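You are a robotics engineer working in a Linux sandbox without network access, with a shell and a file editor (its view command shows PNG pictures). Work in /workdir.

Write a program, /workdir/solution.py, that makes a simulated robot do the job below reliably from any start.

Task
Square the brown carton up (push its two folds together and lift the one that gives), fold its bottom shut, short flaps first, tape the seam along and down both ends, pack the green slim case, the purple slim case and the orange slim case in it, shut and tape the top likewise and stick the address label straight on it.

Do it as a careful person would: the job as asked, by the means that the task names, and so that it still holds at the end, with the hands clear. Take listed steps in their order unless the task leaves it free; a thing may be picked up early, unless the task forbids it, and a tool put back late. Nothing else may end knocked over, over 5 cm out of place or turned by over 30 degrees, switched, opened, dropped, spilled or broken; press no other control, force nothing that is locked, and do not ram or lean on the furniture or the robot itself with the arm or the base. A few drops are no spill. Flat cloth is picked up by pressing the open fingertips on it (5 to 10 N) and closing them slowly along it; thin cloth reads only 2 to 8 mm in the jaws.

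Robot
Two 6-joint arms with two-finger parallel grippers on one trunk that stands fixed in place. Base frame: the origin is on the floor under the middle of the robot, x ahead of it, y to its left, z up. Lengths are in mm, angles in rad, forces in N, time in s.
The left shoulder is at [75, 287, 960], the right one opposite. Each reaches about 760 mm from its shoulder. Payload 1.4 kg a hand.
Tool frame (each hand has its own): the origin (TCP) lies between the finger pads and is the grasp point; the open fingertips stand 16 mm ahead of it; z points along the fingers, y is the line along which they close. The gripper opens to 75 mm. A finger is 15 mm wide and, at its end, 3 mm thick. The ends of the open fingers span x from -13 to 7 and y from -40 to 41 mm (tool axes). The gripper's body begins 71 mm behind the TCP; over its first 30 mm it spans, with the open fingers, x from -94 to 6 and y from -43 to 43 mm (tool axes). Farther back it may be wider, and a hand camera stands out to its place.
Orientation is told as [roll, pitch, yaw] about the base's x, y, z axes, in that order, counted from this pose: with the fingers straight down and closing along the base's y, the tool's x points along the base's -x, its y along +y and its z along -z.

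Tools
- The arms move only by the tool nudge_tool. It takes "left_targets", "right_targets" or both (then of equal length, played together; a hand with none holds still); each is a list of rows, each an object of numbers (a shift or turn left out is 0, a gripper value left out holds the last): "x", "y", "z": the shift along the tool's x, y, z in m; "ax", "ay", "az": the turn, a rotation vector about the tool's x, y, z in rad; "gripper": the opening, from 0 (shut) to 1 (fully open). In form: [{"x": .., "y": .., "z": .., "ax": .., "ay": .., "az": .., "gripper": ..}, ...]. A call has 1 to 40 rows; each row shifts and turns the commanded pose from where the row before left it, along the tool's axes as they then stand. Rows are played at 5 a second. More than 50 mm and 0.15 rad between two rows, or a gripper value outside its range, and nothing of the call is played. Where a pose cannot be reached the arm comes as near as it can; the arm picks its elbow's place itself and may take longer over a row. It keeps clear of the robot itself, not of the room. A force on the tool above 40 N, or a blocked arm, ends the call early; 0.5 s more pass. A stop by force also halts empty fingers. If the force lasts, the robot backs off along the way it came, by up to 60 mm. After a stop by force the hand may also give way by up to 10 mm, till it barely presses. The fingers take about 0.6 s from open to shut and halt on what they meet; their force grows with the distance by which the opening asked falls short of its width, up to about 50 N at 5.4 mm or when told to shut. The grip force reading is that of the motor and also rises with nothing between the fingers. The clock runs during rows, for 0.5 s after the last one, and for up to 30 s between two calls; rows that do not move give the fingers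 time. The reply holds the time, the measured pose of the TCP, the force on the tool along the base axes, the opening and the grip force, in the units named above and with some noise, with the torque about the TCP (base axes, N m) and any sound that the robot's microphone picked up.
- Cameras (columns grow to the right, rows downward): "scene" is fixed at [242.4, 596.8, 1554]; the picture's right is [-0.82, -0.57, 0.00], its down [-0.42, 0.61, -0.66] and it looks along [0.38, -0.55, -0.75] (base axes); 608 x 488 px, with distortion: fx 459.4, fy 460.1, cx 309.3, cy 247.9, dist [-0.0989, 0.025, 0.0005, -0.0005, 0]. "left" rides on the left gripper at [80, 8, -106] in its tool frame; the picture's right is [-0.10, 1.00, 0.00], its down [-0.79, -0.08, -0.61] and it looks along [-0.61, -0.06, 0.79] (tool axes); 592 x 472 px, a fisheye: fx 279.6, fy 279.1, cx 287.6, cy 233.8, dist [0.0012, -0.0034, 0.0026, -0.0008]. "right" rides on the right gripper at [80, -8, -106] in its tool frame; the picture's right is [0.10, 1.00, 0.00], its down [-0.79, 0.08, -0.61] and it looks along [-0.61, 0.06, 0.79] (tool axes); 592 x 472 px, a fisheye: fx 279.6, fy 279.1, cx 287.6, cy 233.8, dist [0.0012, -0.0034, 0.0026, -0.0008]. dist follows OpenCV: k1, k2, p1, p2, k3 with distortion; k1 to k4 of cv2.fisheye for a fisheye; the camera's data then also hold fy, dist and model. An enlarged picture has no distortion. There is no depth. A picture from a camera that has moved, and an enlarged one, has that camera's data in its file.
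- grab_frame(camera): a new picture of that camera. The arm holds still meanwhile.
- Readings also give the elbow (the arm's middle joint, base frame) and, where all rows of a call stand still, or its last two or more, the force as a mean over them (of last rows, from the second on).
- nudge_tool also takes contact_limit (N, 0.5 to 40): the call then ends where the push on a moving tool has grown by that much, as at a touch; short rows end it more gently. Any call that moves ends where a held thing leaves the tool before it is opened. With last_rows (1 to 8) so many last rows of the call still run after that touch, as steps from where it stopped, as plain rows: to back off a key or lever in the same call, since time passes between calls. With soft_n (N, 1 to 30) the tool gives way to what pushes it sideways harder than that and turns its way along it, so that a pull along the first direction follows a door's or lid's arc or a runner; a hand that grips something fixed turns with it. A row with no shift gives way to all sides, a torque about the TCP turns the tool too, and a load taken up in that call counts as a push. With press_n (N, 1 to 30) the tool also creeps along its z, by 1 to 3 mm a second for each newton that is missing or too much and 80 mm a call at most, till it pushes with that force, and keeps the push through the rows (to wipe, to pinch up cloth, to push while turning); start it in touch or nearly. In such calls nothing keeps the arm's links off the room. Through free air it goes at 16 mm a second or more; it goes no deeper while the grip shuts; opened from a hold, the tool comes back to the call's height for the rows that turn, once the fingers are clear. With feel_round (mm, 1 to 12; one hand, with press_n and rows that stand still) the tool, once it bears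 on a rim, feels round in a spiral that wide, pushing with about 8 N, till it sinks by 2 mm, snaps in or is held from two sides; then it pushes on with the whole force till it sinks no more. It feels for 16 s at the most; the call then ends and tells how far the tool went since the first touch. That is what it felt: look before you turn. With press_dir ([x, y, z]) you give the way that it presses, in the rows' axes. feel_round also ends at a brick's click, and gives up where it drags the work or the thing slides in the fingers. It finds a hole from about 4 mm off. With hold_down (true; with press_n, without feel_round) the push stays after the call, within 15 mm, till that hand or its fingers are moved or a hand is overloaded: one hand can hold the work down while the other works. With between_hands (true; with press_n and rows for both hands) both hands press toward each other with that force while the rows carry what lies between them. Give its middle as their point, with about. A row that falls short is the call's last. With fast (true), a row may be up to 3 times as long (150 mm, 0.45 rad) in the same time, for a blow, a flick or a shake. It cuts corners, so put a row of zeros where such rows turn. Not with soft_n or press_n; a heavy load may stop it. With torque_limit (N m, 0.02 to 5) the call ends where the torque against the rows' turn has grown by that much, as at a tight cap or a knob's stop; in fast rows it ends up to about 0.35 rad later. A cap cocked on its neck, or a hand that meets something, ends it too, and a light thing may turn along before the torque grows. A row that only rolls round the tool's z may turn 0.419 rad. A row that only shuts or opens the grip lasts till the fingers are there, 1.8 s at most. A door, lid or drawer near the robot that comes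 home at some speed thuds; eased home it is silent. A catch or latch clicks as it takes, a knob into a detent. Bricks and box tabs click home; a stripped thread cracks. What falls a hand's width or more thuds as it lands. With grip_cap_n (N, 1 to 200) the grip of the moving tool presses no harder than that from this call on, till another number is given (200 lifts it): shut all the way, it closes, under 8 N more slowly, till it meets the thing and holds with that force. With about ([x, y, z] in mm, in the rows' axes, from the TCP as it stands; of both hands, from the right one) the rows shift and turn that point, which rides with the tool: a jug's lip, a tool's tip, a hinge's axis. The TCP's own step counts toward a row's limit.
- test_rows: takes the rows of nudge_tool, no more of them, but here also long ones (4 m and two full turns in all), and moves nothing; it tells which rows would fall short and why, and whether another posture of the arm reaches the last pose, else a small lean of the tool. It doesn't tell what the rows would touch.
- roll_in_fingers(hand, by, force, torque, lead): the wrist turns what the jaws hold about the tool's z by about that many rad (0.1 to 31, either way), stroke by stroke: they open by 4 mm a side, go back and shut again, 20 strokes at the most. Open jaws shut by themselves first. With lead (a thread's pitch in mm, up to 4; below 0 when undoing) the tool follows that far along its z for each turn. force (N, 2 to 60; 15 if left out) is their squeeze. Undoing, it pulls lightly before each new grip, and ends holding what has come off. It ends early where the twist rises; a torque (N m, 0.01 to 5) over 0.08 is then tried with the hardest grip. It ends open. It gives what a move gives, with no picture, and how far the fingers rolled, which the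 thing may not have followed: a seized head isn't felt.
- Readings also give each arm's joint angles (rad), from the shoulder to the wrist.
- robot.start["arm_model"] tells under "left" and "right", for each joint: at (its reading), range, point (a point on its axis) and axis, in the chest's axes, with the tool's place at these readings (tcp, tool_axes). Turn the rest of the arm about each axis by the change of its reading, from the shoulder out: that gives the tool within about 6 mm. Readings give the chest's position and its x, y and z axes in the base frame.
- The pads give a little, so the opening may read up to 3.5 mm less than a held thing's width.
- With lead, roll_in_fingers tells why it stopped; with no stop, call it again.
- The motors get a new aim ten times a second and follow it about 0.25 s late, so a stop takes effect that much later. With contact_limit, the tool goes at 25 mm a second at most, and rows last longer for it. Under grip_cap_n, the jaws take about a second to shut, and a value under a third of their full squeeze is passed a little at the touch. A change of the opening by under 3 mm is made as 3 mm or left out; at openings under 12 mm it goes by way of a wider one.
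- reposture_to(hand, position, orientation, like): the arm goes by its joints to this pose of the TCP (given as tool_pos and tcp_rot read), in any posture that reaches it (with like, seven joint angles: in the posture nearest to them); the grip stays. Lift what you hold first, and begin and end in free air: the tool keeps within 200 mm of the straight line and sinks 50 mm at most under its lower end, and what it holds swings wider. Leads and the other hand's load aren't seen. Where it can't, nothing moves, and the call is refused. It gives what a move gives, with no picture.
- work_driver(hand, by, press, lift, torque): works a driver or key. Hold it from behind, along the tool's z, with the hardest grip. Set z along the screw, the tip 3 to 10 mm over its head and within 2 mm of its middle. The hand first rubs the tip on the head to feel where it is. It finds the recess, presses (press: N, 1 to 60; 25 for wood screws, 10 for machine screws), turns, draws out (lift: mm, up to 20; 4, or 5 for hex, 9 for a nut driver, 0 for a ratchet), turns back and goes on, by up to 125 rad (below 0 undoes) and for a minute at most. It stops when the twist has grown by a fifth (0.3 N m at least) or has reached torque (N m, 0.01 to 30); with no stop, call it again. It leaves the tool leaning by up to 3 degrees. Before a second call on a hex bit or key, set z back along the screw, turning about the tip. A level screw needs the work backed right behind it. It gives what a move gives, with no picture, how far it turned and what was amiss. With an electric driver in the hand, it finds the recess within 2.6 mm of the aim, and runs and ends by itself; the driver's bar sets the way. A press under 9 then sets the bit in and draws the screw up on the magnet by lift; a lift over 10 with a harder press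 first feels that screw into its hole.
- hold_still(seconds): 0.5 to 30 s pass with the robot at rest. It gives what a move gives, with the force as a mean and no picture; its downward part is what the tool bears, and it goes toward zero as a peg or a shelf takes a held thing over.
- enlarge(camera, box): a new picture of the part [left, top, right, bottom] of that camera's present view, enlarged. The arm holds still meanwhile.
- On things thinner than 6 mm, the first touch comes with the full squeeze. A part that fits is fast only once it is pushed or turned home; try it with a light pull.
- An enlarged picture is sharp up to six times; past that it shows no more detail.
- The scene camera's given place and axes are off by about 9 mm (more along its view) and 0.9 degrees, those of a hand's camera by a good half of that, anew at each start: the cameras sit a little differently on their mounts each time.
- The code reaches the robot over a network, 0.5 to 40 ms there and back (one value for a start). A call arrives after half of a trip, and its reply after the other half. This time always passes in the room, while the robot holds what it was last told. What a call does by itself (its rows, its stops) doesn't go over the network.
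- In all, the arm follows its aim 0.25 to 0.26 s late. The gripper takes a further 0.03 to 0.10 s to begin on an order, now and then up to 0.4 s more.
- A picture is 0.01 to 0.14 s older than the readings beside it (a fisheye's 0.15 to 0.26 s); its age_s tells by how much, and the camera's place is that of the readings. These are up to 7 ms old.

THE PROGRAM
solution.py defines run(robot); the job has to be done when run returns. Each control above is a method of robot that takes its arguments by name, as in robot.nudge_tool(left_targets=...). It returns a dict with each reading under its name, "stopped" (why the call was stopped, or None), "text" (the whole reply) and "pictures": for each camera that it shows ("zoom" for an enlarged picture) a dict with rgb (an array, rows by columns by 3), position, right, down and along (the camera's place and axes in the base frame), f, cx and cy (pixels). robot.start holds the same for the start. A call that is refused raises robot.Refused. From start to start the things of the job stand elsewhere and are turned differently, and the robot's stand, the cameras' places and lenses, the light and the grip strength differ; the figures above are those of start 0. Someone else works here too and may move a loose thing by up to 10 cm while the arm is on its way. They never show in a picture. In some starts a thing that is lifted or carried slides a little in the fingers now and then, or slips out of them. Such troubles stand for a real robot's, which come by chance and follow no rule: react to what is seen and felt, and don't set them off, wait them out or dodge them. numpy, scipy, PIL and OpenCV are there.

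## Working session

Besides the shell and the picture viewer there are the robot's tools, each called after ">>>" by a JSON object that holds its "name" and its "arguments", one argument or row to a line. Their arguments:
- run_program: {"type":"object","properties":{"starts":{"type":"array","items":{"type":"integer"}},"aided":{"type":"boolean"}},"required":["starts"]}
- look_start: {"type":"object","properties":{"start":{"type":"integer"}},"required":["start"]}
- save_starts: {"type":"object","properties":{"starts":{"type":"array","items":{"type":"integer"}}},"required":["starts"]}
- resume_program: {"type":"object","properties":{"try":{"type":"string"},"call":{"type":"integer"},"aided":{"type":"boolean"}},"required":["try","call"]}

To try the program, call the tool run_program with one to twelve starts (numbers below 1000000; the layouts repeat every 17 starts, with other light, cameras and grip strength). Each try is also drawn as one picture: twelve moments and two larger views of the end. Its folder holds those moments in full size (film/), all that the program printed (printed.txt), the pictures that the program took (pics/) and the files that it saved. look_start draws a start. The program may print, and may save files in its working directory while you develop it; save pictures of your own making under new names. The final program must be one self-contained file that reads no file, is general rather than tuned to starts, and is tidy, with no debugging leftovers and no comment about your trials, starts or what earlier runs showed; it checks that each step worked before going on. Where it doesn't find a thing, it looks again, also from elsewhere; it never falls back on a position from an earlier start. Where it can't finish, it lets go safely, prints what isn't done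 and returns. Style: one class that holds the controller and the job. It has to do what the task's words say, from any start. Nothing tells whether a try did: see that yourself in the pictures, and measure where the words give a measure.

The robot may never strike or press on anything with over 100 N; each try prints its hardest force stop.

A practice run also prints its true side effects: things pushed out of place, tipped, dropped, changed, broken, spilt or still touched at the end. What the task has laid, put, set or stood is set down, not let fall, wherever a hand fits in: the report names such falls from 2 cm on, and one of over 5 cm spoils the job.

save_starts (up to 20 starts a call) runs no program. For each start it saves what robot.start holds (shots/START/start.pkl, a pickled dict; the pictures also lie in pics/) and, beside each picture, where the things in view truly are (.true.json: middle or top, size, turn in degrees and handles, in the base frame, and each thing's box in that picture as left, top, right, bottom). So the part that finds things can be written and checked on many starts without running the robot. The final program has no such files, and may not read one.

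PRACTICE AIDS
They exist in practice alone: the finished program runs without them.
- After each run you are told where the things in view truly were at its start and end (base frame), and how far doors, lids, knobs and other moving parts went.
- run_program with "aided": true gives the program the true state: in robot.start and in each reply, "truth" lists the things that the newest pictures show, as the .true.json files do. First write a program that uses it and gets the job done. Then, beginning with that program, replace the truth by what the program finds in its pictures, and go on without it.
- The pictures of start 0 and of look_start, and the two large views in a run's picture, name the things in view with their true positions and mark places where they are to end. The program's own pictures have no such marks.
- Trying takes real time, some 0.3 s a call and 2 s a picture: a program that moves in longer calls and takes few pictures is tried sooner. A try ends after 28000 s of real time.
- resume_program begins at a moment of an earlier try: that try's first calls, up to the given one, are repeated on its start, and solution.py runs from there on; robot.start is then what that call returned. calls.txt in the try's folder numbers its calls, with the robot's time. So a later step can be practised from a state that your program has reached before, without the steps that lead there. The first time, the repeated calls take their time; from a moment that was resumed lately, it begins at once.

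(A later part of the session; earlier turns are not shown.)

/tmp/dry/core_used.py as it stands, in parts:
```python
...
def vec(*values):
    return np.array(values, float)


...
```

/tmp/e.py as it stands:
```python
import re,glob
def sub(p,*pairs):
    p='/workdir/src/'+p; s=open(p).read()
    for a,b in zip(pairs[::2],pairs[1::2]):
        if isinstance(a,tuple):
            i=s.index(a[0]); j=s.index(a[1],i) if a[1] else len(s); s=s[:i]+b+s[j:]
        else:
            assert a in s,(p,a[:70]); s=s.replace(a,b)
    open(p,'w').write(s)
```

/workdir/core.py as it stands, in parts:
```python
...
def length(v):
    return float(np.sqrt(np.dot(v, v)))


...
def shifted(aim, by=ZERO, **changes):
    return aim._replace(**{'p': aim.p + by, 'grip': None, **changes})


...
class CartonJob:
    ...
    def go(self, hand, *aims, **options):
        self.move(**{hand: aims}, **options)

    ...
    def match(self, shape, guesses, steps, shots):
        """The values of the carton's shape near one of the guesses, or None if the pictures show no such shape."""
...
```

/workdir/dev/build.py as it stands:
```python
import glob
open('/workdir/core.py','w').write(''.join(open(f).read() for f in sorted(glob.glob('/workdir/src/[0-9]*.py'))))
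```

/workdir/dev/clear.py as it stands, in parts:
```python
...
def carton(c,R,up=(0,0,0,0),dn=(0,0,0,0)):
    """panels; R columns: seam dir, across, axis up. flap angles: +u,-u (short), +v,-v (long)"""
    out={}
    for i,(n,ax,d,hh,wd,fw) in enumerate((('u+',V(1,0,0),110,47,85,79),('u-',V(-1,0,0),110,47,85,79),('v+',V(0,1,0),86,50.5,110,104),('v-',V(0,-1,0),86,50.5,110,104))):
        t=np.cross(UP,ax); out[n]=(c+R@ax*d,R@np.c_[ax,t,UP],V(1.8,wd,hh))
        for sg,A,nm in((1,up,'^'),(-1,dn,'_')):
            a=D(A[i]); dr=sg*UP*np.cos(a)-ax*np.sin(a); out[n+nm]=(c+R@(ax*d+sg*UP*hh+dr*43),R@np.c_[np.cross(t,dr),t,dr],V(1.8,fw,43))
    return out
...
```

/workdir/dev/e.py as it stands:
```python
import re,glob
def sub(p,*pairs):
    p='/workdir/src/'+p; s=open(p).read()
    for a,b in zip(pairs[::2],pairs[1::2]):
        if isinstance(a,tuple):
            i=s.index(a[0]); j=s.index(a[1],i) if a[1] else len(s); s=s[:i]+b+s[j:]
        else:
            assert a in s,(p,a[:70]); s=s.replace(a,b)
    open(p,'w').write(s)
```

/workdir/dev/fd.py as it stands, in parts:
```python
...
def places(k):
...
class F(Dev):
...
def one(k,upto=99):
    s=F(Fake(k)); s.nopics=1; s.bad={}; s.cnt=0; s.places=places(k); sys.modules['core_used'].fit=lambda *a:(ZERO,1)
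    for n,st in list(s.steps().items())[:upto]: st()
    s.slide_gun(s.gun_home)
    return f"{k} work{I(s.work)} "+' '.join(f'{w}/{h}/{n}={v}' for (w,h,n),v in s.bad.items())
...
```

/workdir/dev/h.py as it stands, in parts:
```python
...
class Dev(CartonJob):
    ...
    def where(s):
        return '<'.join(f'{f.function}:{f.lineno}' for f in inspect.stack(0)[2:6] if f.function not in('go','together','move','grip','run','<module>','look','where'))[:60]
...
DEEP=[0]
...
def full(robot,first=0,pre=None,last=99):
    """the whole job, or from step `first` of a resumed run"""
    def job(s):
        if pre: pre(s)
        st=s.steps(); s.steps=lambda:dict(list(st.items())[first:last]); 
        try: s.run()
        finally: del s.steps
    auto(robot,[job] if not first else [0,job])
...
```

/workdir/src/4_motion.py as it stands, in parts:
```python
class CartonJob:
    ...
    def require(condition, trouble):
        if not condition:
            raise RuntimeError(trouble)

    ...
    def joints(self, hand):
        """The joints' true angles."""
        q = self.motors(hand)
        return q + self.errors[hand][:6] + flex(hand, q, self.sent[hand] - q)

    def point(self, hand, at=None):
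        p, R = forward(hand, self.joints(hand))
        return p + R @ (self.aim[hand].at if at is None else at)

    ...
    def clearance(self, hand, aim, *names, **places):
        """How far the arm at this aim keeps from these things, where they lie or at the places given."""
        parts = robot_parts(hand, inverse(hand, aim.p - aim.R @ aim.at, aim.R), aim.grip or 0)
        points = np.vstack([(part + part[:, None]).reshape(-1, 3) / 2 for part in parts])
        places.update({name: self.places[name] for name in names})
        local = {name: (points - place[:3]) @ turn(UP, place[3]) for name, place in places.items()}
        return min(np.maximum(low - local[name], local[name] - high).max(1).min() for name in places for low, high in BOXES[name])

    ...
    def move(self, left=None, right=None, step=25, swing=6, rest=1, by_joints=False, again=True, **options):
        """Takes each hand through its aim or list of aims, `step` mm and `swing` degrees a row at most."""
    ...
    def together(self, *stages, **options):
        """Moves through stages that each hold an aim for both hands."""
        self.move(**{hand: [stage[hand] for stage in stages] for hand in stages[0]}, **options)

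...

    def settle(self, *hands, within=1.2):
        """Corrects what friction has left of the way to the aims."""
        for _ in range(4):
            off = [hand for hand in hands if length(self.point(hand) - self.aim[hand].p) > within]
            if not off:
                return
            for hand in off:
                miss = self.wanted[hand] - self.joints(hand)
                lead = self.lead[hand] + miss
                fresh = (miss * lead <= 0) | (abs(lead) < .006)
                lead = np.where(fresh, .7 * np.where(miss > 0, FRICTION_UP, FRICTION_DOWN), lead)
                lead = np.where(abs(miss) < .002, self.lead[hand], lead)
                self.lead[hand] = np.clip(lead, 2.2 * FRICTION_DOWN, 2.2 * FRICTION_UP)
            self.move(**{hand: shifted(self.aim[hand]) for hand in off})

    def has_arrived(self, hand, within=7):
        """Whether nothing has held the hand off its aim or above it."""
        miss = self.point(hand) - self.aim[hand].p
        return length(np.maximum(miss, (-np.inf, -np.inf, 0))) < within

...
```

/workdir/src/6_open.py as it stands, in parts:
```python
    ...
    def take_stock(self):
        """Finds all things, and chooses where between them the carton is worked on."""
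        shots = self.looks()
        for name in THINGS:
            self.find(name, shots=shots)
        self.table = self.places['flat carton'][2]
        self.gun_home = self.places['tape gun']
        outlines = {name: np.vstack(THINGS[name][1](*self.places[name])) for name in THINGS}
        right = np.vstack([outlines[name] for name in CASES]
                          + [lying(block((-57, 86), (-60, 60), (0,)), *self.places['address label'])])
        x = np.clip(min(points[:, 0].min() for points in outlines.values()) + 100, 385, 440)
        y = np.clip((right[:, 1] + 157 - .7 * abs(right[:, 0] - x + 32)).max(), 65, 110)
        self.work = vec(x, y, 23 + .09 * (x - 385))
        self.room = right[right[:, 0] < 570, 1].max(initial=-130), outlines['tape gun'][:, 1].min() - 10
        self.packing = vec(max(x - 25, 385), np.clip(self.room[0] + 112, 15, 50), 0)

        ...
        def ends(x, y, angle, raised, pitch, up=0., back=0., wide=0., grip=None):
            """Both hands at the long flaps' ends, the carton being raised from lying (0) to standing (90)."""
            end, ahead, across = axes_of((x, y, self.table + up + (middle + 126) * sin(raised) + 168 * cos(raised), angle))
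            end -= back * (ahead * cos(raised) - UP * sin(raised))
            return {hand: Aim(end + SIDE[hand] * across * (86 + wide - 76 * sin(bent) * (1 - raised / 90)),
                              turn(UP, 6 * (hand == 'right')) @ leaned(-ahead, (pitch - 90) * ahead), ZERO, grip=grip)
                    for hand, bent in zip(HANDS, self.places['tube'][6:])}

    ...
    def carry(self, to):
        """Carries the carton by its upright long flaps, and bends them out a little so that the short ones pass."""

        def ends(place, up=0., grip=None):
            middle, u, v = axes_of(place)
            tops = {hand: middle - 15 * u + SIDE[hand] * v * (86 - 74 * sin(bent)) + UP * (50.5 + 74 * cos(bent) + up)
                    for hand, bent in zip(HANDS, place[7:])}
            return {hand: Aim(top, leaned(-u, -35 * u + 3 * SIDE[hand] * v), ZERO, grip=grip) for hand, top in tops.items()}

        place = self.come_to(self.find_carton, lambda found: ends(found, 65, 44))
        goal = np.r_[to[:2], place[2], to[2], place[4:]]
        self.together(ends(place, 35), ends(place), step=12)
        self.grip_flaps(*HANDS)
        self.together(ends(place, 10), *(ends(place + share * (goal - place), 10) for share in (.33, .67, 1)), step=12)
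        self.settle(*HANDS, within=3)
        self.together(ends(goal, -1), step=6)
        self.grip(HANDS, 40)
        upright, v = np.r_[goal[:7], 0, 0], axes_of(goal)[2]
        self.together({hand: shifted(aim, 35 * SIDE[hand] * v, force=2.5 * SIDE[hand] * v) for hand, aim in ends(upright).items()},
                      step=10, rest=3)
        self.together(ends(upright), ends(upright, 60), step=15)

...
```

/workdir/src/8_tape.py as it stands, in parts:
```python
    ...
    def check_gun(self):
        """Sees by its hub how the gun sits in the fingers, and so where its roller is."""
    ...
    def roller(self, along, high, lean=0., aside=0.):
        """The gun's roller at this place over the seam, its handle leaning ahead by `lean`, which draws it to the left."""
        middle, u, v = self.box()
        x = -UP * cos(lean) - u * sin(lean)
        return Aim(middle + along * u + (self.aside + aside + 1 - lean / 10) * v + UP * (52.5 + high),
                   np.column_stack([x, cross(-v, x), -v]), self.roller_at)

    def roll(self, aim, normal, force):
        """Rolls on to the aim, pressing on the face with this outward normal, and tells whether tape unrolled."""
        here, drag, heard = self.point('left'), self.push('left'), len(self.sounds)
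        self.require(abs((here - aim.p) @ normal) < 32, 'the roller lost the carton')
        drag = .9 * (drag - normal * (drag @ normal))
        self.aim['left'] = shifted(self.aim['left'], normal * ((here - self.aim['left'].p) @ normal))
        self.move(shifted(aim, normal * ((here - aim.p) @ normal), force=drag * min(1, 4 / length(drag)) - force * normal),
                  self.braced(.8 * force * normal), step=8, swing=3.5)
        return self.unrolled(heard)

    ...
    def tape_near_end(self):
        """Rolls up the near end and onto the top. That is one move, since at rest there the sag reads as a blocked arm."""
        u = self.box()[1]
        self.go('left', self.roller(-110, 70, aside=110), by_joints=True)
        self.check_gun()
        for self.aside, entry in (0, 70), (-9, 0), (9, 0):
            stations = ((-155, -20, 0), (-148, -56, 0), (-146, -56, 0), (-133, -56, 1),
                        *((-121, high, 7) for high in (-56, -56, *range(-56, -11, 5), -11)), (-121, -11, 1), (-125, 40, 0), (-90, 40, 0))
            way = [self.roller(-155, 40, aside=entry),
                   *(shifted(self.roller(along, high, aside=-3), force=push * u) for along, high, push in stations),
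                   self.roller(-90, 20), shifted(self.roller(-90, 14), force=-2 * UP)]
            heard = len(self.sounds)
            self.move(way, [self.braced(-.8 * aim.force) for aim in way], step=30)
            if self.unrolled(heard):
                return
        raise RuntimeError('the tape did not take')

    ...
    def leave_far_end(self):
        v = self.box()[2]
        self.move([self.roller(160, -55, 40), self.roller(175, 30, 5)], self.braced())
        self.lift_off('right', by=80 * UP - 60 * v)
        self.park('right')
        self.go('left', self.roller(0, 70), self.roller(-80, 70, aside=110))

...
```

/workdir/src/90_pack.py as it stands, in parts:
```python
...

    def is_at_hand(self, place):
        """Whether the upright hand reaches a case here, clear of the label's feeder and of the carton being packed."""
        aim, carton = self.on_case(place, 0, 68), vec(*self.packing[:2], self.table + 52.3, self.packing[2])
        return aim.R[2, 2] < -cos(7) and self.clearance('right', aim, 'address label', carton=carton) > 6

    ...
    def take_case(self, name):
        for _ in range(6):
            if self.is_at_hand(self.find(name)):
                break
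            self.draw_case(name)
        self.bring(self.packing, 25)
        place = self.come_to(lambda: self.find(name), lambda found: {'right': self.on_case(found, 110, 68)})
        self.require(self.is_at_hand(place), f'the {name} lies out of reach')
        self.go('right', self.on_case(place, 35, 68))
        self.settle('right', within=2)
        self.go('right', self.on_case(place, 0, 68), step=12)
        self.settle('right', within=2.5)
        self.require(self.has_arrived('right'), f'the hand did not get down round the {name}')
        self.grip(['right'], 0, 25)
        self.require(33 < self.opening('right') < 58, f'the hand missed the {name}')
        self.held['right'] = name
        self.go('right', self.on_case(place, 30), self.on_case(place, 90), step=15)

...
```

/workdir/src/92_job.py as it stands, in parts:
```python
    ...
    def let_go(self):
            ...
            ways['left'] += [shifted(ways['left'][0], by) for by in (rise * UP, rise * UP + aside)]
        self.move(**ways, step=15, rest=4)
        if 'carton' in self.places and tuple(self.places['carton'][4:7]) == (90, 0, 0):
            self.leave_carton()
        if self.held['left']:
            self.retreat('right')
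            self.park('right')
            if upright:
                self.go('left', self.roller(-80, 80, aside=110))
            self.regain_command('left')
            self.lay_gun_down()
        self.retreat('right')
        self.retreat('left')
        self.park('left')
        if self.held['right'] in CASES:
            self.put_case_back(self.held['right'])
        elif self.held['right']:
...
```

```bash
cd /workdir/dev; python3 - <<'E'
from e import *
sub('4_motion.py',('    def settle(','    def has_arrived'),'''    def settle(self, *hands, within=1.2):
        """Corrects what friction has left of the way to the aims, and learns each joint's lag either way as it does."""
        ways, opposite = {hand: np.sign(self.lead[hand]) * (abs(self.lead[hand]) > .004) for hand in hands}, {}
        for turns in range(7):
            off = [hand for hand in hands if length(self.point(hand) - self.aim[hand].p) > within + 2 * (turns > 3)]
            if not off:
                return
            for hand in off:
                miss = self.wanted[hand] - self.joints(hand)
                lag, way = self.lead[hand] + miss, np.where(abs(miss) < .002, ways[hand], np.sign(miss))
                guess = np.clip(lag + .85 * np.sign(miss) * (FRICTION_UP - FRICTION_DOWN), .7 * FRICTION_DOWN, .7 * FRICTION_UP)
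                known = opposite.setdefault(hand, np.full(6, np.nan))
                lead = np.where(way == ways[hand], lag, np.where(np.isnan(known), guess, known))
                opposite[hand], ways[hand] = np.where(way * ways[hand] < 0, lag, known), way
                self.lead[hand] = np.clip(np.where(abs(miss) < .002, self.lead[hand], lead), 2.2 * FRICTION_DOWN, 2.2 * FRICTION_UP)
            self.move(**{hand: shifted(self.aim[hand]) for hand in off})

''')
sub('90_pack.py','def is_at_hand(self, place):','def is_at_hand(self, place, leeway=0):',
"return aim.R[2, 2] < -cos(7) and self.clearance('right', aim, 'address label', carton=carton) > 6","return aim.R[2, 2] < -cos(7 + leeway) and self.clearance('right', aim, 'address label', carton=carton) > 6 - leeway",
"self.require(self.is_at_hand(place), f'the {name} lies","self.require(self.is_at_hand(place, 6), f'the {name} lies")
sub('6_open.py',"        self.settle(*HANDS, within=3)\n        self.together(ends(goal, -1), step=6)","        self.settle(*HANDS, within=5)\n        self.together(ends(goal, -1), step=6)")
E
cat > /tmp/rows.py <<'E'
import sys; sys.path.insert(0,'/workdir/dev')
import fd
from fd import *
oc=F.call
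def call(s,c,**k):
    if c=='nudge_tool' and 'tape_near_end' in [f.function for f in inspect.stack(0)]: print('rows',len(k['left_targets']))
    return oc(s,c,**k)
F.call=call
F.unrolled=lambda s,h:True
print(one(12,4))
for k in range(17):
    P=places(k); o={n:np.vstack(THINGS[n][1](*P[n])) for n in THINGS}
    print(k,I([o[n][:,1].max() for n in CASES]),I(P['address label']),I(P['tape gun']),I(P['flat carton']))
E
cd /workdir/dev; python3 /tmp/rows.py
```

```text
rows 21
rows 33
12 work[388,65,23] square:1001/l/tap=-4 square:1003/l/tap=-4 square:1008/l/tap=-4 square:1028/l/tap=-3 fold:1192/l/BOX=3 fold:1192/r/BOX=0
0 [-126,-98,-116] [705,-180,740,0] [450,430,740,15] [535,150,740,0]
1 [-162,-169,-112] [542,-197,740,-29] [431,405,740,19] [456,112,740,4]
2 [-151,-98,-90] [542,-159,740,-17] [370,490,740,10] [391,143,740,24]
3 [-179,-186,-137] [720,-280,740,2] [424,344,740,16] [476,52,740,7]
4 [-98,-98,-98] [605,-180,740,0] [393,443,740,11] [435,150,740,0]
5 [-74,-117,-75] [595,-196,740,34] [418,456,740,18] [477,157,740,-8]
6 [-179,-136,-127] [666,-165,740,-25] [356,451,740,20] [504,104,740,-7]
7 [-148,-148,-148] [555,-230,740,0] [332,415,740,12] [422,128,740,-5]
8 [49,84,77] [470,218,740,14] [100,600,740,60] [279,305,740,14]
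9 [-175,-184,-150] [727,-215,740,-21] [521,422,740,18] [481,80,740,-27]
10 [-174,-125,-144] [625,-260,740,7] [450,430,740,15] [450,430,740,15]
11 [-150,-98,-98] [655,-180,740,0] [470,445,740,15] [536,149,740,-18]
12 [-177,-241,-79] [651,-179,740,40] [420,420,740,15] [496,127,740,17]
13 [-211,-82,-63] [626,-148,740,0] [540,465,740,17] [511,147,740,-11]
14 [-93,-159,-166] [629,-176,740,18] [443,377,740,17] [455,93,740,-12]
15 [-83,-153,127] [625,-177,740,-24] [430,430,740,15] [428,157,740,-13]
16 [-148,-148,-148] [655,-230,740,0] [449,392,740,13] [485,100,740,0]
```

```bash
cd /workdir/dev; python3 - <<'E'
from e import *
sub('6_open.py',"        self.packing = vec(max(x - 25","        self.require(self.room[0] < 40, 'the table has no free room to work on the carton')\n        self.packing = vec(max(x - 25")
E
cd /workdir; cat > solution.py <<'E'
import sys; sys.path.insert(0,'/workdir/dev')
from h import *
DEEP[0]=1
def run(robot):
    full(robot,3,last=5)
E
```

```text
(no output)
```

>>> {"name": "resume_program", "arguments": {
  "try": "113_start46",
  "call": 139,
  "aided": true
}}

```text
start 46: the program ran to its end; ended at 803 s after 393 calls; force stops 0; side effects: none; picture: runs/117_start46/film.png
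truly, at the start (base frame, mm): brown carton middle [471.0, 208.0, 742.0], turned -73.0 degrees; green slim case middle [318.0, -255.0, 759.0], turned 87.0 degrees; brown carton inside top [428.0, 195.0, 828.0], turned -73.0 degrees; purple slim case middle [437.0, -316.0, 759.0], turned -121.0 degrees; orange slim case middle [492.0, -133.0, 759.0], turned 26.0 degrees; address label middle [651.0, -179.0, 815.0], turned -50.0 degrees; brown carton left bottom flap middle [378.0, 206.0, 749.0], turned to 0.0 degrees (shut 90.0, open 0.0); brown carton front bottom flap middle [381.0, 181.0, 742.0], turned to 0.0 degrees (shut 90.0, open 0.0); brown carton back bottom flap middle [431.0, 18.0, 752.0], turned to 0.0 degrees (shut 90.0, open 0.0); brown carton left wall middle [464.0, 232.0, 749.0], turned to 2.0 degrees (shut 90.0, open 0.0); brown carton right bottom flap middle [442.0, -5.0, 745.0], turned to -0.0 degrees (shut 90.0, open 0.0); brown carton back wall middle [520.0, 45.0, 752.0], turned to 178.0 degrees (shut 90.0, open 0.0); brown carton left top flap middle [550.0, 258.0, 749.0], turned to 0.0 degrees (shut 90.0, open 0.0); brown carton front top flap middle [561.0, 235.0, 742.0], turned to 0.0 degrees (shut 90.0, open 0.0); brown carton back top flap middle [610.0, 73.0, 752.0], turned to 0.0 degrees (shut 90.0, open 0.0)
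truly, at the end (base frame, mm): brown carton middle [426.0, 124.0, 792.0], turned -4.0 degrees; green slim case middle [318.0, -255.0, 759.0], turned 87.0 degrees; purple slim case middle [437.0, -316.0, 759.0], turned -121.0 degrees; orange slim case middle [492.0, -133.0, 759.0], turned 26.0 degrees; address label middle [651.0, -179.0, 815.0], turned -50.0 degrees; brown carton back top flap middle [413.0, -48.0, 886.0], turned to 1.2 degrees (shut 90.0, open 0.0); brown carton left top flap middle [308.0, 46.0, 882.0], turned to 0.0 degrees (shut 90.0, open 0.0); brown carton back wall middle [413.0, -49.0, 792.0], turned to 90.2 degrees (shut 90.0, open 0.0); red tape gun middle [495.0, 498.0, 769.0], turned 16.0 degrees; brown carton left wall middle [308.0, 46.0, 792.0], turned to 89.8 degrees (shut 90.0, open 0.0); brown carton front top flap middle [426.0, 124.0, 886.0], turned to 0.9 degrees (shut 90.0, open 0.0); brown carton back bottom flap middle [416.0, -6.0, 742.0], turned to 90.1 degrees (shut 90.0, open 0.0); brown carton right top flap middle [530.0, 29.0, 882.0], turned to 1.0 degrees (shut 90.0, open 0.0); brown carton left bottom flap middle [351.0, 43.0, 746.0], turned to 89.9 degrees (shut 90.0, open 0.0)
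truly, parts that move: brown carton left bottom flap turns from 90 (shut) to 0 (open) degrees: 0 at the start, -0.3 to 114.9 on the way, 89.9 at the end; brown carton front bottom flap turns from 90 (shut) to 0 (open) degrees: 0 at the start, -6.6 to 90.3 on the way, 90.2 at the end; brown carton back bottom flap turns from 90 (shut) to 0 (open) degrees: 0 at the start, -6.5 to 90.3 on the way, 90.1 at the end; brown carton left wall turns from 90 (shut) to 0 (open) degrees: 2 at the start, 2 to 90.8 on the way, 89.8 at the end; brown carton right bottom flap turns from 90 (shut) to 0 (open) degrees: -0 at the start, -0.6 to 118.3 on the way, 89.9 at the end; brown carton back wall turns from 90 (shut) to 0 (open) degrees: 178 at the start, 89.2 to 178 on the way, 90.2 at the end; brown carton left top flap turns from 90 (shut) to 0 (open) degrees: 0 at the start, 0 to 0.1 on the way, 0 at the end; brown carton front top flap turns from 90 (shut) to 0 (open) degrees: 0 at the start, -2.6 to 7.7 on the way, 0.9 at the end
Trouble: the arms were stopped: stopped in row 21 (left hand): the arm was blocked; the commanded pose is now the measured one.
The carton is packed, taped and labelled.
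```

```bash
cd /workdir; cut -c1-250 runs/117_start46/log.txt; grep -n -B12 -A6 "STOP" runs/117_start46/trace.txt | cut -c1-190; grep " lag " runs/117_start46/trace.txt | awk '{print $2,$3,$4,$5,$11}' | sort -k4 -n -r | head -12
```

```text
resumed ('113_start46', 139) 0.38
  #300>> stopped in row 21 (left hand): the arm was blocked; the commanded pose is now the measured one
ERR #300 the arms were stopped: stopped in row 21 (left hand): the arm was blocked; the commanded pose is now the measured one ['tape_near_end:1375', 'go:713', 'move:36', 'move:695'] TRUE [407,56,876,26] B l90 r90 f88 b84 sq90 T l0 r1 f2 b1
CK 320 let_go TRUE [404,54,876,26] B l88 r88 f53 b50 sq90 T l0 r1 f1 b1 t520
CK 468 seal TRUE [397,42,876,20] B l90 r90 f90 b90 sq90 T l0 r1 f1 b1 t720
CK 511 set_upright TRUE [420,38,792,-4] B l90 r90 f90 b90 sq90 T l0 r1 f1 b1 t775
CK 532 job TRUE [420,38,792,-4] B l90 r90 f90 b90 sq90 T l0 r1 f1 b1 t803
131-follow#288 standing_shape [394,59,875,28,0,90,90,90,85] q [0.94] l [0.0] TRUE [408,53,876,26] B l90 r90 f90 b85 sq90 T l0 r1 f1 b1
132--- hold_seam None
133-spot tape gun [410,329,733,100] d[-17,15,2] q0.80
134-#291 t471 come_to:898<take_gun:1265<fetch_gun:1306<seal:1479 l p[407,371,871] e[5,-3,-2] r[0,-2,2] F[-1,0,1] g60 m0.52
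135-spot tape gun [403,333,746,99] d[-24,19,1] q0.73
136-#294 t473 take_gun:1266<fetch_gun:1306<seal:1479 l p[393,377,798] e[-2,-1,0] r[0,0,0] F[0,0,0] g60 m0.50
137-#295 t474 settle:737<take_gun:1267<fetch_gun:1306<seal:1479 l p[392,378,797] e[-4,0,-1] r[0,1,0] F[0,0,0] g60 m0.50
138-#296 t475 settle:737<take_gun:1267<fetch_gun:1306<seal:1479 l p[395,378,799] e[0,0,0] r[0,0,0] F[0,0,0] g60 m0.50
139-#297 t476 take_gun:1268<fetch_gun:1306<seal:1479 l p[394,378,763] e[-1,0,-1] r[0,0,0] F[0,0,0] g60 m0.50
140-#298 t478 take_gun:1271<fetch_gun:1306<seal:1479 l p[391,379,762] e[-4,0,-2] r[0,1,0] F[0,0,1] g22 m0.50
141-      lag 299 11 [5,11,26] 28 0.07 F [0.0, -0.2, -7.7] 7.7 [-5,-28,-54] 61 0.21 F [3.6, 1.6, 11.5] 12.2 
142-#299 t481 fetch_gun:1308<seal:1479<g:143 l p[392,377,890] e[-3,-1,-3] r[0,1,0] F[-1,0,1] g22 m0.50
143:      lag 300 21 [-9,2,41] 42 0.17 F [0.1, 2.8, -2.3] 3.6 [-4,-31,-59] 66 0.24 F [0.9, -0.6, 2.9] 3.1 STOP
144-==   #300>> stopped in row 21 (left hand): the arm was blocked; the commanded pose is now the measured one
145-#300 t486 tape_near_end:1375<g:143<seal:1480 l p[216,78,1185] e[0,0,0] r[0,0,0] F[0,0,-4] g22 m0.35
146-== ERR #300 the arms were stopped: stopped in row 21 (left hand): the arm was blocked; the commanded pose is now the measured one ['tape_near_end:1375', 'go:713', 'move:36', 'move:695'] 
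147-      lag 302 10 [-5,5,22] 23 0.06 F [-0.4, -1.3, -5.4] 5.6 [-4,1,-1] 4 0.02 F [-1.2, -2.6, 0.4] 2.9 
148-#302 t490 let_go:1797<g:143<attempt:1827 l p[204,89,1234] e[-8,3,22] r[-2,-6,-1] F[3,-4,-2] g22 m0.49
149-#302 t490 let_go:1797<g:143<attempt:1827 r p[385,99,940] e[2,2,4] r[1,0,0] F[0,0,-1] g12 m0.36
384 3 [2,2,-63] 63 7.9
421 3 [-43,-23,22] 53 16.8
389 2 [4,3,-49] 49 4.8
429 3 [-36,-23,-21] 48 8.0
388 0 [4,4,-47] 47 4.1
387 2 [5,3,-47] 47 4.8
390 4 [5,3,-45] 46 5.4
418 2 [-8,-4,43] 44 11.7
386 3 [4,2,-44] 44 4.6
419 2 [-10,-5,40] 42 11.5
300 21 [-9,2,41] 42 3.6
433 3 [-33,-19,16] 41 13.8
```

```bash
cd /workdir; cat > dev/mg.py <<'E'
import sys,re,numpy as np
for run in sys.argv[2:]:
    L=open(f'/workdir/runs/{run}/trace.txt').read().split('\n'); out=[]
    for i,l in enumerate(L):
        m=re.match(r'\s+lag (\d+) \d+ (\[\S+\]) \d+ \S+ F \[.*?\] (\S+)',l)
        if m:
            lag=np.array(eval(m[2])); F=float(m[3]); w=next(x for x in L[i+1:] if x.startswith('#')).split()[2].split('<')[0]
            mg=60+3.3*F-np.linalg.norm(lag+[0,0,float(sys.argv[1])])
            if mg<22: out.append(f'{m[1]}:{w} {m[2]} F{F} m{mg:.0f}')
    print(run,' | '.join(out))
E
python3 dev/mg.py 30 117_start46 $(cd runs; ls -d 113_start*)
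```

```text
117_start46 300:tape_near_end:1375 [-9,2,41] F3.6 m0 | 379:tape_near_end:1375 [-7,0,24] F2.1 m12 | 439:park:767 [-8,1,30] F6.8 m22
113_start34 310:tape_near_end:1387 [-5,-2,35] F6.1 m15 | 312:tape_near_end:1389 [0,-1,56] F7.2 m-2 | 313:settle:743 [1,1,49] F7.3 m5 | 314:touch:761 [2,-1,53] F8.0 m3 | 315:touch:761 [3,-2,53] F9.0 m7 | 316:touch:761 [3,-2,54] F8.5 m4 | 317:touch:761 [7,0,56] F9.3 m4 | 318:touch:766 [17,9,62] F8.1 m-7 | 319:roll:1353 [9,5,59] F8.8 m-1 | 321:roll:1353 [8,7,60] F9.0 m-1 | 323:roll:1353 [8,6,58] F9.9 m4 | 325:roll:1353 [4,4,56] F7.6 m-1 | 327:tape_seam:1398 [-3,0,45] F5.7 m4 | 329:settle:743 [-3,1,47] F6.2 m3 | 330:settle:743 [-3,2,48] F5.7 m1 | 331:settle:743 [-4,2,50] F7.2 m4 | 332:settle:743 [-3,3,49] F5.5 m-1 | 333:tape_seam:1401 [-4,4,35] F4.3 m9 | 370:settle:743 [-2,5,33] F6.1 m17 | 378:roll:1353 [-37,-25,13] F7.1 m21 | 392:leave_far_end:1444 [-6,0,45] F6.3 m6 | 393:lift_off:981 [-6,0,45] F6.9 m8 | 394:park:773 [-6,0,44] F6.8 m8 | 747:fetch_gun:1313 [5,9,28] F6.3 m22 | 748:tape_near_end:1387 [-2,-4,35] F6.4 m16 | 750:tape_near_end:1389 [4,-6,56] F8.8 m3 | 751:settle:743 [4,-5,46] F9.0 m13 | 752:touch:761 [7,-6,47] F9.4 m13 | 753:touch:761 [7,-6,47] F9.2 m13 | 754:touch:761 [9,-6,50] F8.8 m8 | 755:touch:766 [22,3,58] F8.7 m-2 | 756:roll:1353 [15,-1,52] F8.9 m6 | 758:roll:1353 [16,0,54] F9.6 m6 | 760:roll:1353 [14,1,58] F10.4 m5 | 762:roll:1353 [11,0,58] F9.4 m2 | 764:tape_seam:1398 [0,-1,45] F6.4 m6 | 766:settle:743 [1,-2,48] F7.3 m6 | 767:settle:743 [1,-2,48] F8.5 m10 | 768:tape_seam:1401 [1,-2,33] F6.2 m17 | 804:settle:743 [6,4,44] F7.2 m9 | 808:roll:1353 [-38,-22,3] F3.8 m18 | 810:roll:1353 [-36,-23,9] F4.9 m18 | 824:leave_far_end:1444 [0,0,40] F6.4 m11 | 825:lift_off:981 [0,-1,41] F7.3 m13 | 826:park:773 [0,-1,40] F7.4 m14
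113_start36 301:tape_near_end:1389 [4,-5,53] F6.6 m-1 | 302:settle:743 [6,-1,47] F5.6 m1 | 303:touch:761 [4,-4,50] F8.4 m8 | 304:touch:761 [4,-4,52] F8.3 m5 | 305:touch:761 [6,-2,51] F8.4 m6 | 306:touch:766 [18,4,57] F9.1 m1 | 307:roll:1353 [13,0,51] F8.6 m6 | 309:roll:1353 [12,2,56] F9.3 m4 | 311:roll:1353 [11,3,49] F8.4 m8 | 313:roll:1353 [9,1,45] F7.6 m10 | 315:roll:1353 [11,0,50] F6.1 m-1 | 317:roll:1353 [13,2,50] F8.4 m7 | 319:roll:1353 [11,2,52] F9.6 m9 | 321:roll:1353 [11,4,49] F8.1 m7 | 323:roll:1353 [8,2,44] F7.1 m9 | 325:roll:1353 [10,0,50] F7.0 m2 | 327:roll:1353 [16,0,56] F8.1 m-1 | 329:roll:1353 [13,2,55] F9.0 m4 | 331:roll:1353 [11,5,53] F9.6 m8 | 333:roll:1353 [7,2,51] F7.8 m4 | 335:tape_seam:1398 [-2,1,42] F6.7 m10 | 337:settle:743 [-3,0,44] F5.9 m5 | 344:let_go:1798 [0,-1,36] F6.3 m15 | 347:park:773 [1,-1,37] F8.3 m20 | 405:tape_near_end:1387 [0,-1,34] F6.5 m17 | 407:tape_near_end:1389 [3,-6,55] F4.7 m-10 | 408:settle:743 [4,-3,49] F7.4 m5 | 409:settle:743 [3,-3,47] F6.4 m4 | 410:touch:761 [5,-5,50] F8.4 m7 | 411:touch:761 [6,-5,50] F9.0 m9 | 412:touch:766 [19,2,57] F8.9 m0 | 413:roll:1353 [13,-1,54] F9.2 m5 | 415:roll:1353 [13,2,54] F8.7 m4 | 417:roll:1353 [13,3,54] F8.5 m3 | 419:roll:1353 [11,2,55] F7.8 m0 | 421:roll:1353 [12,0,54] F8.4 m3 | 423:roll:1353 [15,2,48] F8.5 m9 | 425:roll:1353 [15,1,54] F8.9 m4 | 427:roll:1353 [12,4,53] F8.8 m5 | 429:roll:1353 [11,1,52] F8.5 m5 | 431:roll:1353 [12,2,52] F6.9 m-0 | 433:roll:1353 [15,1,59] F8.9 m-1 | 435:roll:1353 [13,4,55] F8.9 m3 | 437:roll:1353 [12,4,53] F8.9 m5 | 439:roll:1353 [7,2,54] F7.4 m0 | 441:tape_seam:1398 [3,-1,36] F4.9 m10 | 443:settle:743 [3,2,44] F5.6 m4 | 444:tape_seam:1401 [1,-1,31] F5.2 m16 | 457:roll:1353 [1,-1,29] F5.9 m20 | 464:roll:1353 [2,0,29] F6.2 m21 | 501:roll:1353 [-39,-31,40] F12.6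 m16 | 515:leave_far_end:1444 [-4,1,36] F5.2 m11 | 516:lift_off:981 [-4,1,36] F5.9 m13 | 517:park:773 [-4,1,36] F5.7 m13
113_start39 295:tape_near_end:1389 [-1,1,57] F6.1 m-7 | 296:settle:743 [0,2,50] F7.0 m3 | 297:settle:743 [3,2,47] F6.6 m5 | 298:touch:761 [0,1,53] F8.8 m6 | 299:touch:761 [0,0,55] F9.1 m5 | 300:touch:761 [1,1,50] F8.3 m7 | 301:touch:766 [12,7,57] F7.7 m-3 | 302:roll:1353 [7,5,54] F8.8 m5 | 304:roll:1353 [6,6,55] F8.3 m2 | 306:roll:1353 [6,8,56] F8.6 m2 | 308:roll:1353 [1,6,54] F9.4 m7 | 310:tape_seam:1398 [-2,3,37] F5.7 m12 | 312:settle:743 [1,4,39] F5.4 m9 | 313:tape_seam:1401 [-4,4,32] F5.0 m14 | 366:leave_far_end:1444 [-9,0,40] F5.9 m9 | 367:lift_off:981 [-9,0,40] F5.8 m9 | 368:park:773 [-9,0,39] F6.2 m11 | 841:tape_near_end:1387 [-4,-1,35] F6.0 m15 | 843:tape_near_end:1389 [1,-4,47] F7.4 m7 | 844:settle:743 [4,-2,41] F8.2 m16 | 845:settle:743 [2,-4,40] F8.9 m19 | 846:settle:743 [1,-4,41] F9.2 m19 | 847:settle:743 [4,-2,40] F8.8 m19 | 848:touch:761 [4,-5,43] F7.6 m12 | 849:touch:761 [4,-4,45] F8.7 m13 | 850:touch:766 [15,2,53] F10.1 m9 | 851:roll:1353 [10,-1,46] F8.2 m10 | 853:roll:1353 [12,0,52] F9.8 m9 | 855:roll:1353 [11,2,53] F10.2 m10 | 857:roll:1353 [4,-1,51] F9.2 m9 | 859:tape_seam:1398 [0,2,45] F7.5 m10 | 861:settle:743 [3,3,45] F6.3 m6 | 862:tape_seam:1401 [-1,0,33] F5.5 m15 | 916:leave_far_end:1444 [-1,0,37] F7.8 m19 | 917:lift_off:981 [-1,0,37] F6.8 m15 | 918:park:773 [-1,0,37] F6.4 m14
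113_start40 308:tape_near_end:1387 [-5,0,34] F7.3 m20 | 310:tape_near_end:1389 [0,-2,55] F6.0 m-5 | 311:settle:743 [1,0,49] F6.3 m2 | 312:touch:761 [1,-2,51] F8.5 m7 | 313:touch:761 [1,-2,53] F8.1 m4 | 314:touch:761 [5,-1,53] F8.7 m6 | 315:touch:766 [17,6,59] F8.1 m-4 | 316:roll:1353 [10,3,54] F8.2 m2 | 318:roll:1353 [11,5,57] F9.1 m2 | 320:roll:1353 [9,5,58] F10.1 m5 | 322:roll:1353 [4,2,61] F8.8 m-2 | 324:tape_seam:1398 [0,0,42] F7.1 m11 | 326:settle:743 [-1,4,47] F6.5 m4 | 327:settle:743 [-1,4,47] F6.7 m5 | 328:settle:743 [0,4,47] F6.2 m3 | 329:settle:743 [-2,2,46] F6.6 m6 | 330:tape_seam:1401 [-2,1,31] F4.8 m15 | 379:roll:1353 [-35,-18,26] F9.0 m21 | 393:leave_far_end:1444 [-5,1,39] F6.5 m12 | 394:lift_off:981 [-5,0,39] F5.7 m10 | 395:park:773 [-5,0,39] F5.5 m9
113_start41 354:tape_near_end:1389 [1,0,54] F7.2 m-0 | 355:settle:743 [1,1,47] F6.7 m5 | 356:settle:743 [4,2,48] F7.5 m7 | 357:settle:743 [0,-1,47] F7.0 m6 | 358:settle:743 [-1,0,46] F6.9 m7 | 359:touch:761 [-1,-1,52] F8.5 m6 | 360:touch:761 [1,-1,53] F8.6 m5 | 361:touch:766 [11,5,59] F8.5 m-2 | 362:roll:1353 [7,4,56] F8.8 m3 | 364:roll:1353 [7,6,59] F9.5 m2 | 366:roll:1353 [6,7,59] F7.9 m-3 | 368:roll:1353 [2,6,60] F9.0 m-1 | 370:tape_seam:1398 [-1,0,41] F7.3 m13 | 372:settle:743 [-1,-1,41] F6.5 m10 | 373:settle:743 [-1,-1,41] F7.2 m13 | 374:settle:743 [-3,-2,41] F6.0 m9 | 375:settle:743 [0,0,42] F7.8 m14 | 376:tape_seam:1401 [-3,2,31] F5.1 m16 | 441:leave_far_end:1444 [-7,-2,41] F7.1 m12 | 442:lift_off:981 [-7,-1,40] F6.2 m10 | 443:park:773 [-7,-1,40] F5.6 m8 | 793:tape_near_end:1387 [-4,-3,35] F6.1 m15 | 795:tape_near_end:1389 [1,-4,38] F8.2 m19 | 796:settle:743 [5,-2,39] F6.6 m13 | 797:settle:743 [2,-5,41] F7.8 m15 | 798:settle:743 [0,-6,41] F8.3 m16 | 799:settle:743 [1,-6,39] F8.8 m20 | 800:touch:761 [6,-7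,44] F8.6 m14 | 801:touch:766 [13,-2,49] F10.0 m13 | 802:roll:1353 [11,-3,46] F8.7 m12 | 804:roll:1353 [12,-3,53] F9.3 m7 | 806:roll:1353 [11,-2,51] F8.9 m8 | 808:roll:1353 [4,-5,47] F8.4 m10 | 810:tape_seam:1398 [0,-1,48] F7.0 m5 | 812:settle:743 [1,-1,48] F7.8 m8 | 813:tape_seam:1401 [1,-1,34] F6.3 m17 | 814:roll:1353 [3,-2,40] F8.2 m17 | 864:leave_far_end:1444 [0,1,36] F6.1 m14 | 865:lift_off:981 [0,1,36] F5.7 m13 | 866:park:773 [0,1,37] F5.5 m11
113_start43 338:tape_near_end:1387 [-3,0,37] F7.5 m18 | 340:tape_near_end:1389 [-1,-4,55] F5.8 m-6 | 341:settle:743 [0,-1,49] F7.7 m6 | 342:touch:761 [0,-1,51] F8.5 m7 | 343:touch:761 [1,0,50] F7.7 m5 | 344:touch:761 [1,1,54] F7.8 m2 | 345:touch:761 [4,1,52] F9.0 m8 | 346:touch:766 [15,9,54] F6.7 m-4 | 347:roll:1353 [8,5,52] F7.4 m2 | 349:roll:1353 [9,6,57] F9.5 m4 | 351:roll:1353 [8,8,58] F8.8 m0 | 353:roll:1353 [2,4,58] F9.1 m2 | 355:tape_seam:1398 [-4,2,45] F5.1 m2 | 357:settle:743 [-5,3,46] F6.4 m5 | 358:tape_seam:1401 [-4,2,34] F5.8 m15 | 400:roll:1353 [-40,-23,30] F10.3 m18 | 414:leave_far_end:1444 [-7,-1,36] F5.5 m12 | 415:lift_off:981 [-8,-1,36] F5.5 m12 | 416:park:773 [-8,-1,35] F7.0 m18 | 891:tape_near_end:1387 [-3,-2,36] F5.9 m13 | 893:tape_near_end:1389 [0,-4,42] F6.9 m11 | 894:settle:743 [0,-5,41] F7.8 m15 | 895:settle:743 [2,-5,40] F8.6 m18 | 896:settle:743 [2,-6,41] F9.0 m18 | 897:settle:743 [1,-4,40] F9.3 m21 | 898:touch:761 [4,-6,45] F8.8 m14 | 899:touch:761 [5,-6,49] F8.8 m10 | 900:touch:761 [7,-5,44] F8.3 m13 | 901:touch:761 [11,-4,47] F10.5 m17 | 902:touch:766 [20,3,52] F8.3 m3 | 903:roll:1353 [13,0,47] F10.4 m16 | 905:roll:1353 [13,-1,53] F9.9 m9 | 907:roll:1353 [14,2,55] F9.9 m7 | 909:roll:1353 [10,0,54] F9.4 m6 | 911:tape_seam:1398 [0,1,44] F6.9 m9 | 913:settle:743 [-1,0,45] F6.4 m6 | 914:tape_seam:1401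 [1,0,30] F5.5 m18 | 950:roll:1353 [-39,-21,1] F4.6 m21 | 956:roll:1353 [-39,-22,-11] F2.8 m21 | 966:leave_far_end:1444 [0,-1,36] F7.1 m17 | 967:lift_off:981 [0,-1,37] F6.4 m14 | 968:park:773 [0,-1,37] F6.7 m15
113_start44 299:tape_near_end:1389 [1,-3,54] F6.5 m-3 | 300:settle:743 [4,0,50] F6.0 m-0 | 301:settle:743 [4,0,48] F6.3 m3 | 302:settle:743 [3,0,49] F7.4 m5 | 303:settle:743 [0,-2,47] F6.6 m5 | 304:touch:761 [1,-2,54] F8.1 m3 | 305:touch:761 [3,-1,54] F9.0 m6 | 306:touch:766 [17,6,57] F9.3 m2 | 307:roll:1353 [10,3,53] F8.3 m4 | 309:roll:1353 [9,5,57] F8.2 m-1 | 311:roll:1353 [10,7,54] F7.8 m1 | 313:roll:1353 [8,5,55] F8.5 m3 | 315:roll:1353 [9,4,53] F7.9 m2 | 317:roll:1353 [12,5,50] F8.2 m6 | 319:roll:1353 [10,3,56] F8.6 m2 | 321:roll:1353 [9,5,56] F8.1 m0 | 323:roll:1353 [8,6,58] F8.8 m0 | 325:roll:1353 [10,4,52] F8.0 m4 | 327:roll:1353 [13,3,57] F9.9 m5 | 329:roll:1353 [11,4,55] F8.6 m3 | 331:roll:1353 [10,6,58] F9.5 m3 | 333:roll:1353 [5,4,56] F9.2 m4 | 335:tape_seam:1398 [-1,0,44] F6.4 m7 | 337:settle:743 [-1,1,44] F5.9 m5 | 338:settle:743 [-1,0,44] F6.1 m6 | 339:settle:743 [3,2,44] F6.7 m8 | 340:settle:743 [1,0,44] F6.4 m7 | 341:tape_seam:1401 [-1,1,29] F4.3 m15 | 382:touch:761 [-5,-4,41] F9.0 m18 | 404:leave_far_end:1444 [-3,1,41] F6.5 m10 | 405:lift_off:981 [-4,0,41] F5.5 m7 | 406:park:773 [-4,0,41] F5.4 m7 | 847:tape_near_end:1387 [-2,-2,36] F6.2 m14 | 849:tape_near_end:1389 [0,-6,39] F8.5 m19 | 850:settle:743 [-2,-7,40] F6.6 m11 | 851:settle:743 [2,-5,39] F8.2 m18 | 852:settle:743 [3,-7,40] F6.1 m10 | 853:settle:743 [2,-7,41] F7.9 m15 | 854:touch:761 [5,-8,44] F8.9 m15 | 855:touch:761 [7,-7,47] F9.6 m14 | 856:touch:761 [11,-5,48] F10.1 m14 | 857:touch:766 [20,1,52] F10.0 m9 | 858:roll:1353 [14,-3,48] F8.1 m7 | 860:roll:1353 [15,-2,51] F9.5 m9 | 862:roll:1353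 [14,0,53] F10.3 m10 | 864:roll:1353 [11,-1,55] F9.5 m6 | 866:roll:1353 [13,-3,49] F9.2 m10 | 868:roll:1353 [15,-1,46] F9.2 m13 | 870:roll:1353 [15,-1,52] F8.6 m5 | 872:roll:1353 [13,0,52] F8.7 m6 | 874:roll:1353 [10,-2,52] F8.6 m6 | 876:roll:1353 [10,-4,49] F8.2 m7 | 878:roll:1353 [17,-2,49] F9.8 m12 | 880:roll:1353 [15,-2,52] F9.6 m8 | 882:roll:1353 [15,1,53] F9.6 m7 | 884:roll:1353 [9,-2,53] F9.7 m8 | 886:tape_seam:1398 [1,-2,44] F8.2 m13 | 888:settle:743 [1,-2,45] F7.3 m9 | 889:tape_seam:1401 [0,-2,34] F5.6 m14 | 928:roll:1353 [-41,-23,27] F10.6 m21 | 942:leave_far_end:1444 [2,-1,38] F6.3 m13 | 943:lift_off:981 [2,-1,38] F6.4 m13 | 944:park:773 [1,-1,37] F6.1 m13 | 946:leave_far_end:1447 [3,1,37] F7.6 m18
113_start46 319:tape_near_end:1387 [-8,1,33] F7.5 m21 | 321:tape_near_end:1389 [0,3,73] F2.7 m-34 | 323:let_go:1798 [1,0,50] F1.8 m-14 | 325:let_go:1798 [1,-2,49] F2.2 m-12 | 327:let_go:1798 [1,-2,54] F2.7 m-15 | 331:retreat:898 [0,-2,37] F8.2 m20 | 344:search:864 [-4,-6,49] F3.3 m-8 | 346:let_go:1798 [0,-2,48] F2.1 m-11 | 348:let_go:1798 [2,-2,53] F2.0 m-16 | 350:let_go:1798 [1,-3,48] F2.6 m-9 | 354:retreat:898 [-1,-1,34] F7.7 m21 | 367:search:864 [-4,-5,49] F1.9 m-13 | 369:let_go:1798 [-1,-1,34] F6.3 m17 | 453:tape_near_end:1387 [-8,1,35] F7.3 m19 | 455:tape_near_end:1389 [0,2,73] F2.1 m-36 | 457:let_go:1798 [1,-2,49] F1.9 m-13 | 459:let_go:1798 [1,-2,57] F2.1 m-20 | 461:let_go:1798 [1,-2,33] F7.4 m21
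113_start49 299:tape_near_end:1387 [-4,-3,33] F6.7 m19 | 301:tape_near_end:1389 [2,-3,55] F5.3 m-8 | 302:settle:743 [2,-2,48] F8.0 m8 | 303:touch:761 [3,-2,51] F10.0 m12 | 304:touch:761 [5,-1,52] F8.3 m5 | 305:touch:766 [16,5,57] F7.6 m-4 | 306:roll:1353 [10,2,54] F8.5 m3 | 308:roll:1353 [9,3,53] F10.0 m9 | 310:roll:1353 [9,5,53] F8.9 m6 | 312:roll:1353 [4,2,53] F8.4 m5 | 314:tape_seam:1398 [-1,0,45] F5.7 m4 | 316:settle:743 [3,-3,37] F6.4 m14 | 317:tape_seam:1401 [-2,0,29] F5.1 m18 | 357:roll:1353 [-39,-22,32] F11.6 m22 | 371:leave_far_end:1444 [-3,-1,38] F5.9 m11 | 372:lift_off:981 [-3,0,38] F6.9 m15 | 373:park:773 [-3,0,38] F7.2 m16
113_start50 313:tape_near_end:1387 [-7,0,41] F7.2 m12 | 315:tape_near_end:1389 [-1,-1,60] F6.4 m-9 | 316:settle:743 [0,1,57] F6.5 m-6 | 317:settle:743 [4,2,56] F8.2 m1 | 318:settle:743 [-1,-1,56] F6.1 m-6 | 319:settle:743 [0,0,53] F6.8 m-1 | 320:touch:761 [2,0,55] F9.0 m5 | 321:touch:766 [12,5,59] F7.7 m-5 | 322:roll:1353 [10,7,58] F9.0 m1 | 324:roll:1353 [13,7,58] F8.7 m-1 | 326:roll:1353 [7,9,60] F9.3 m-0 | 328:roll:1353 [1,6,60] F9.4 m1 | 330:tape_seam:1398 [-2,4,47] F7.1 m6 | 332:tape_seam:1401 [-5,3,36] F5.4 m12 | 376:tape_far_end:1431 [-2,-5,16] F2.4 m22 | 384:roll:1353 [-46,-25,37] F9.6 m7 | 398:leave_far_end:1444 [-8,-1,47] F7.2 m6 | 399:lift_off:981 [-8,-1,47] F6.2 m3 | 400:park:773 [-8,-1,45] F6.5 m6 | 785:tape_near_end:1387 [-3,-1,38] F3.7 m4 | 787:tape_near_end:1389 [6,-7,56] F8.2 m1 | 788:settle:743 [5,-6,50] F10.5 m14 | 789:settle:743 [9,-2,50] F7.9 m6 | 790:settle:743 [6,-4,48] F8.0 m8 | 791:settle:743 [3,-6,48] F9.5 m13 | 792:touch:761 [3,-4,47] F8.5 m11 | 793:touch:761 [5,-3,47] F8.1 m10 | 794:touch:761 [7,-3,49] F9.3 m11 | 795:touch:766 [15,4,55] F8.6 m2 | 796:roll:1353 [12,-2,50] F8.1 m6 | 798:roll:1353 [12,1,52] F10.0 m10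 | 800:roll:1353 [12,2,51] F7.8 m4 | 802:roll:1353 [6,-3,53] F7.9 m3 | 804:tape_seam:1398 [-2,2,50] F5.9 m-1 | 806:tape_seam:1401 [-2,0,32] F5.9 m17 | 837:settle:743 [4,6,44] F8.1 m12 | 838:touch:761 [-1,-4,48] F11.7 m21 | 845:roll:1353 [-43,-25,19] F8.7 m19 | 859:leave_far_end:1444 [2,0,43] F6.0 m7 | 860:lift_off:981 [1,-1,43] F6.4 m8 | 861:park:773 [1,0,42] F6.8 m10 | 863:leave_far_end:1447 [1,2,38] F7.1 m15
```

```bash
cd /workdir/dev; python3 - <<'E'
from e import *
sub('8_tape.py',"""        self.go('left', self.roller(-110, 70, aside=110), by_joints=True)
        self.check_gun()""","""        self.go('left', *self.gun_aside(), by_joints=True)
        self.check_gun()""",
"        self.go('left', self.roller(0, 70), self.roller(-80, 70, aside=110))","        self.go('left', self.roller(0, 70), *self.gun_aside())",
"    def roll(self, aim","""    def gun_aside(self):
        \"\"\"The way to a pause beside the carton. It ends upward, or the gun's sag would read as a blocked arm.\"\"\"
        return [self.roller(-100, high, aside=110) for high in (55, 75)]

    def roll(self, aim""")
sub('92_job.py',"self.go('left', self.roller(-80, 80, aside=110))","self.go('left', *self.gun_aside())")
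E
cd /workdir; python3 dev/build.py; cp core.py solution.py; python3 -c "import ast;ast.parse(open('solution.py').read())"; wc solution.py; sed -n '/-- tape_near_end/,+45p' runs/117_start46/trace.txt | grep roll\ | cut -c1-120 | head -30;  grep -A3 "tape_near_end:13" runs/117_start46/trace.txt | cut -c1-150 | tail -14
```

```text
 1855 12325 97957 solution.py
    roll [-98,1,15] [1,1,-3] [9,33,5] ['rip'] 
    roll [-100,-2,16] [2,0,-9] [8,33,4] [] 
    roll [-75,0,15] [2,1,-8] [8,33,4] ['rip'] 
    roll [-58,0,15] [1,2,-8] [8,33,4] [] 
    roll [-57,-1,16] [2,2,-8] [8,33,4] [] 
    roll [-50,1,16] [1,2,-9] [22,-98,48] ['rip'] 
    roll [-30,3,15] [2,0,-9] [22,-98,48] ['rip'] 
    roll [-8,1,14] [2,0,-8] [22,-98,48] ['rip'] 
    roll [10,1,13] [2,0,-8] [22,-98,48] ['rip'] 
== ERR #300 the arms were stopped: stopped in row 21 (left hand): the arm was blocked; the commanded pose is now the measured one ['tape_near_end:1375
      lag 302 10 [-5,5,22] 23 0.06 F [-0.4, -1.3, -5.4] 5.6 [-4,1,-1] 4 0.02 F [-1.2, -2.6, 0.4] 2.9 
#302 t490 let_go:1797<g:143<attempt:1827 l p[204,89,1234] e[-8,3,22] r[-2,-6,-1] F[3,-4,-2] g22 m0.49
#302 t490 let_go:1797<g:143<attempt:1827 r p[385,99,940] e[2,2,4] r[1,0,0] F[0,0,-1] g12 m0.36
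--
#379 t600 tape_near_end:1375<g:143<seal:1480 l p[249,105,1007] e[1,0,10] r[-1,-2,0] F[2,-4,-3] g22 m0.34
    gun [-6.5  0.   4.7] q0.99
      lag 381 33 [0,1,13] 13 0.05 F [0.5, -1.8, 1.0] 2.1 [-6,-29,-53] 61 0.21 F [1.0, 0.6, 8.6] 8.7 
  #381>> heard: rip, rip
#381 t607 tape_near_end:1384<g:143<seal:1480<g:143 l p[307,8,945] e[-3,-4,3] r[-1,0,-1] F[0,0,-2] g22 m0.58
#381 t607 tape_near_end:1384<g:143<seal:1480<g:143 r p[388,80,932] e[-3,5,0] r[0,0,0] F[0,-1,-11] g0 m0.36
-- tape_near_end None
    gun [-7.5  0.   4.4] q1.00
      lag 383 2 [2,-1,8] 9 0.01 F [-1.4, 1.0, -3.8] 4.2 [-6,-29,-53] 61 0.21 F [1.6, 1.1, 9.4] 9.6 
```

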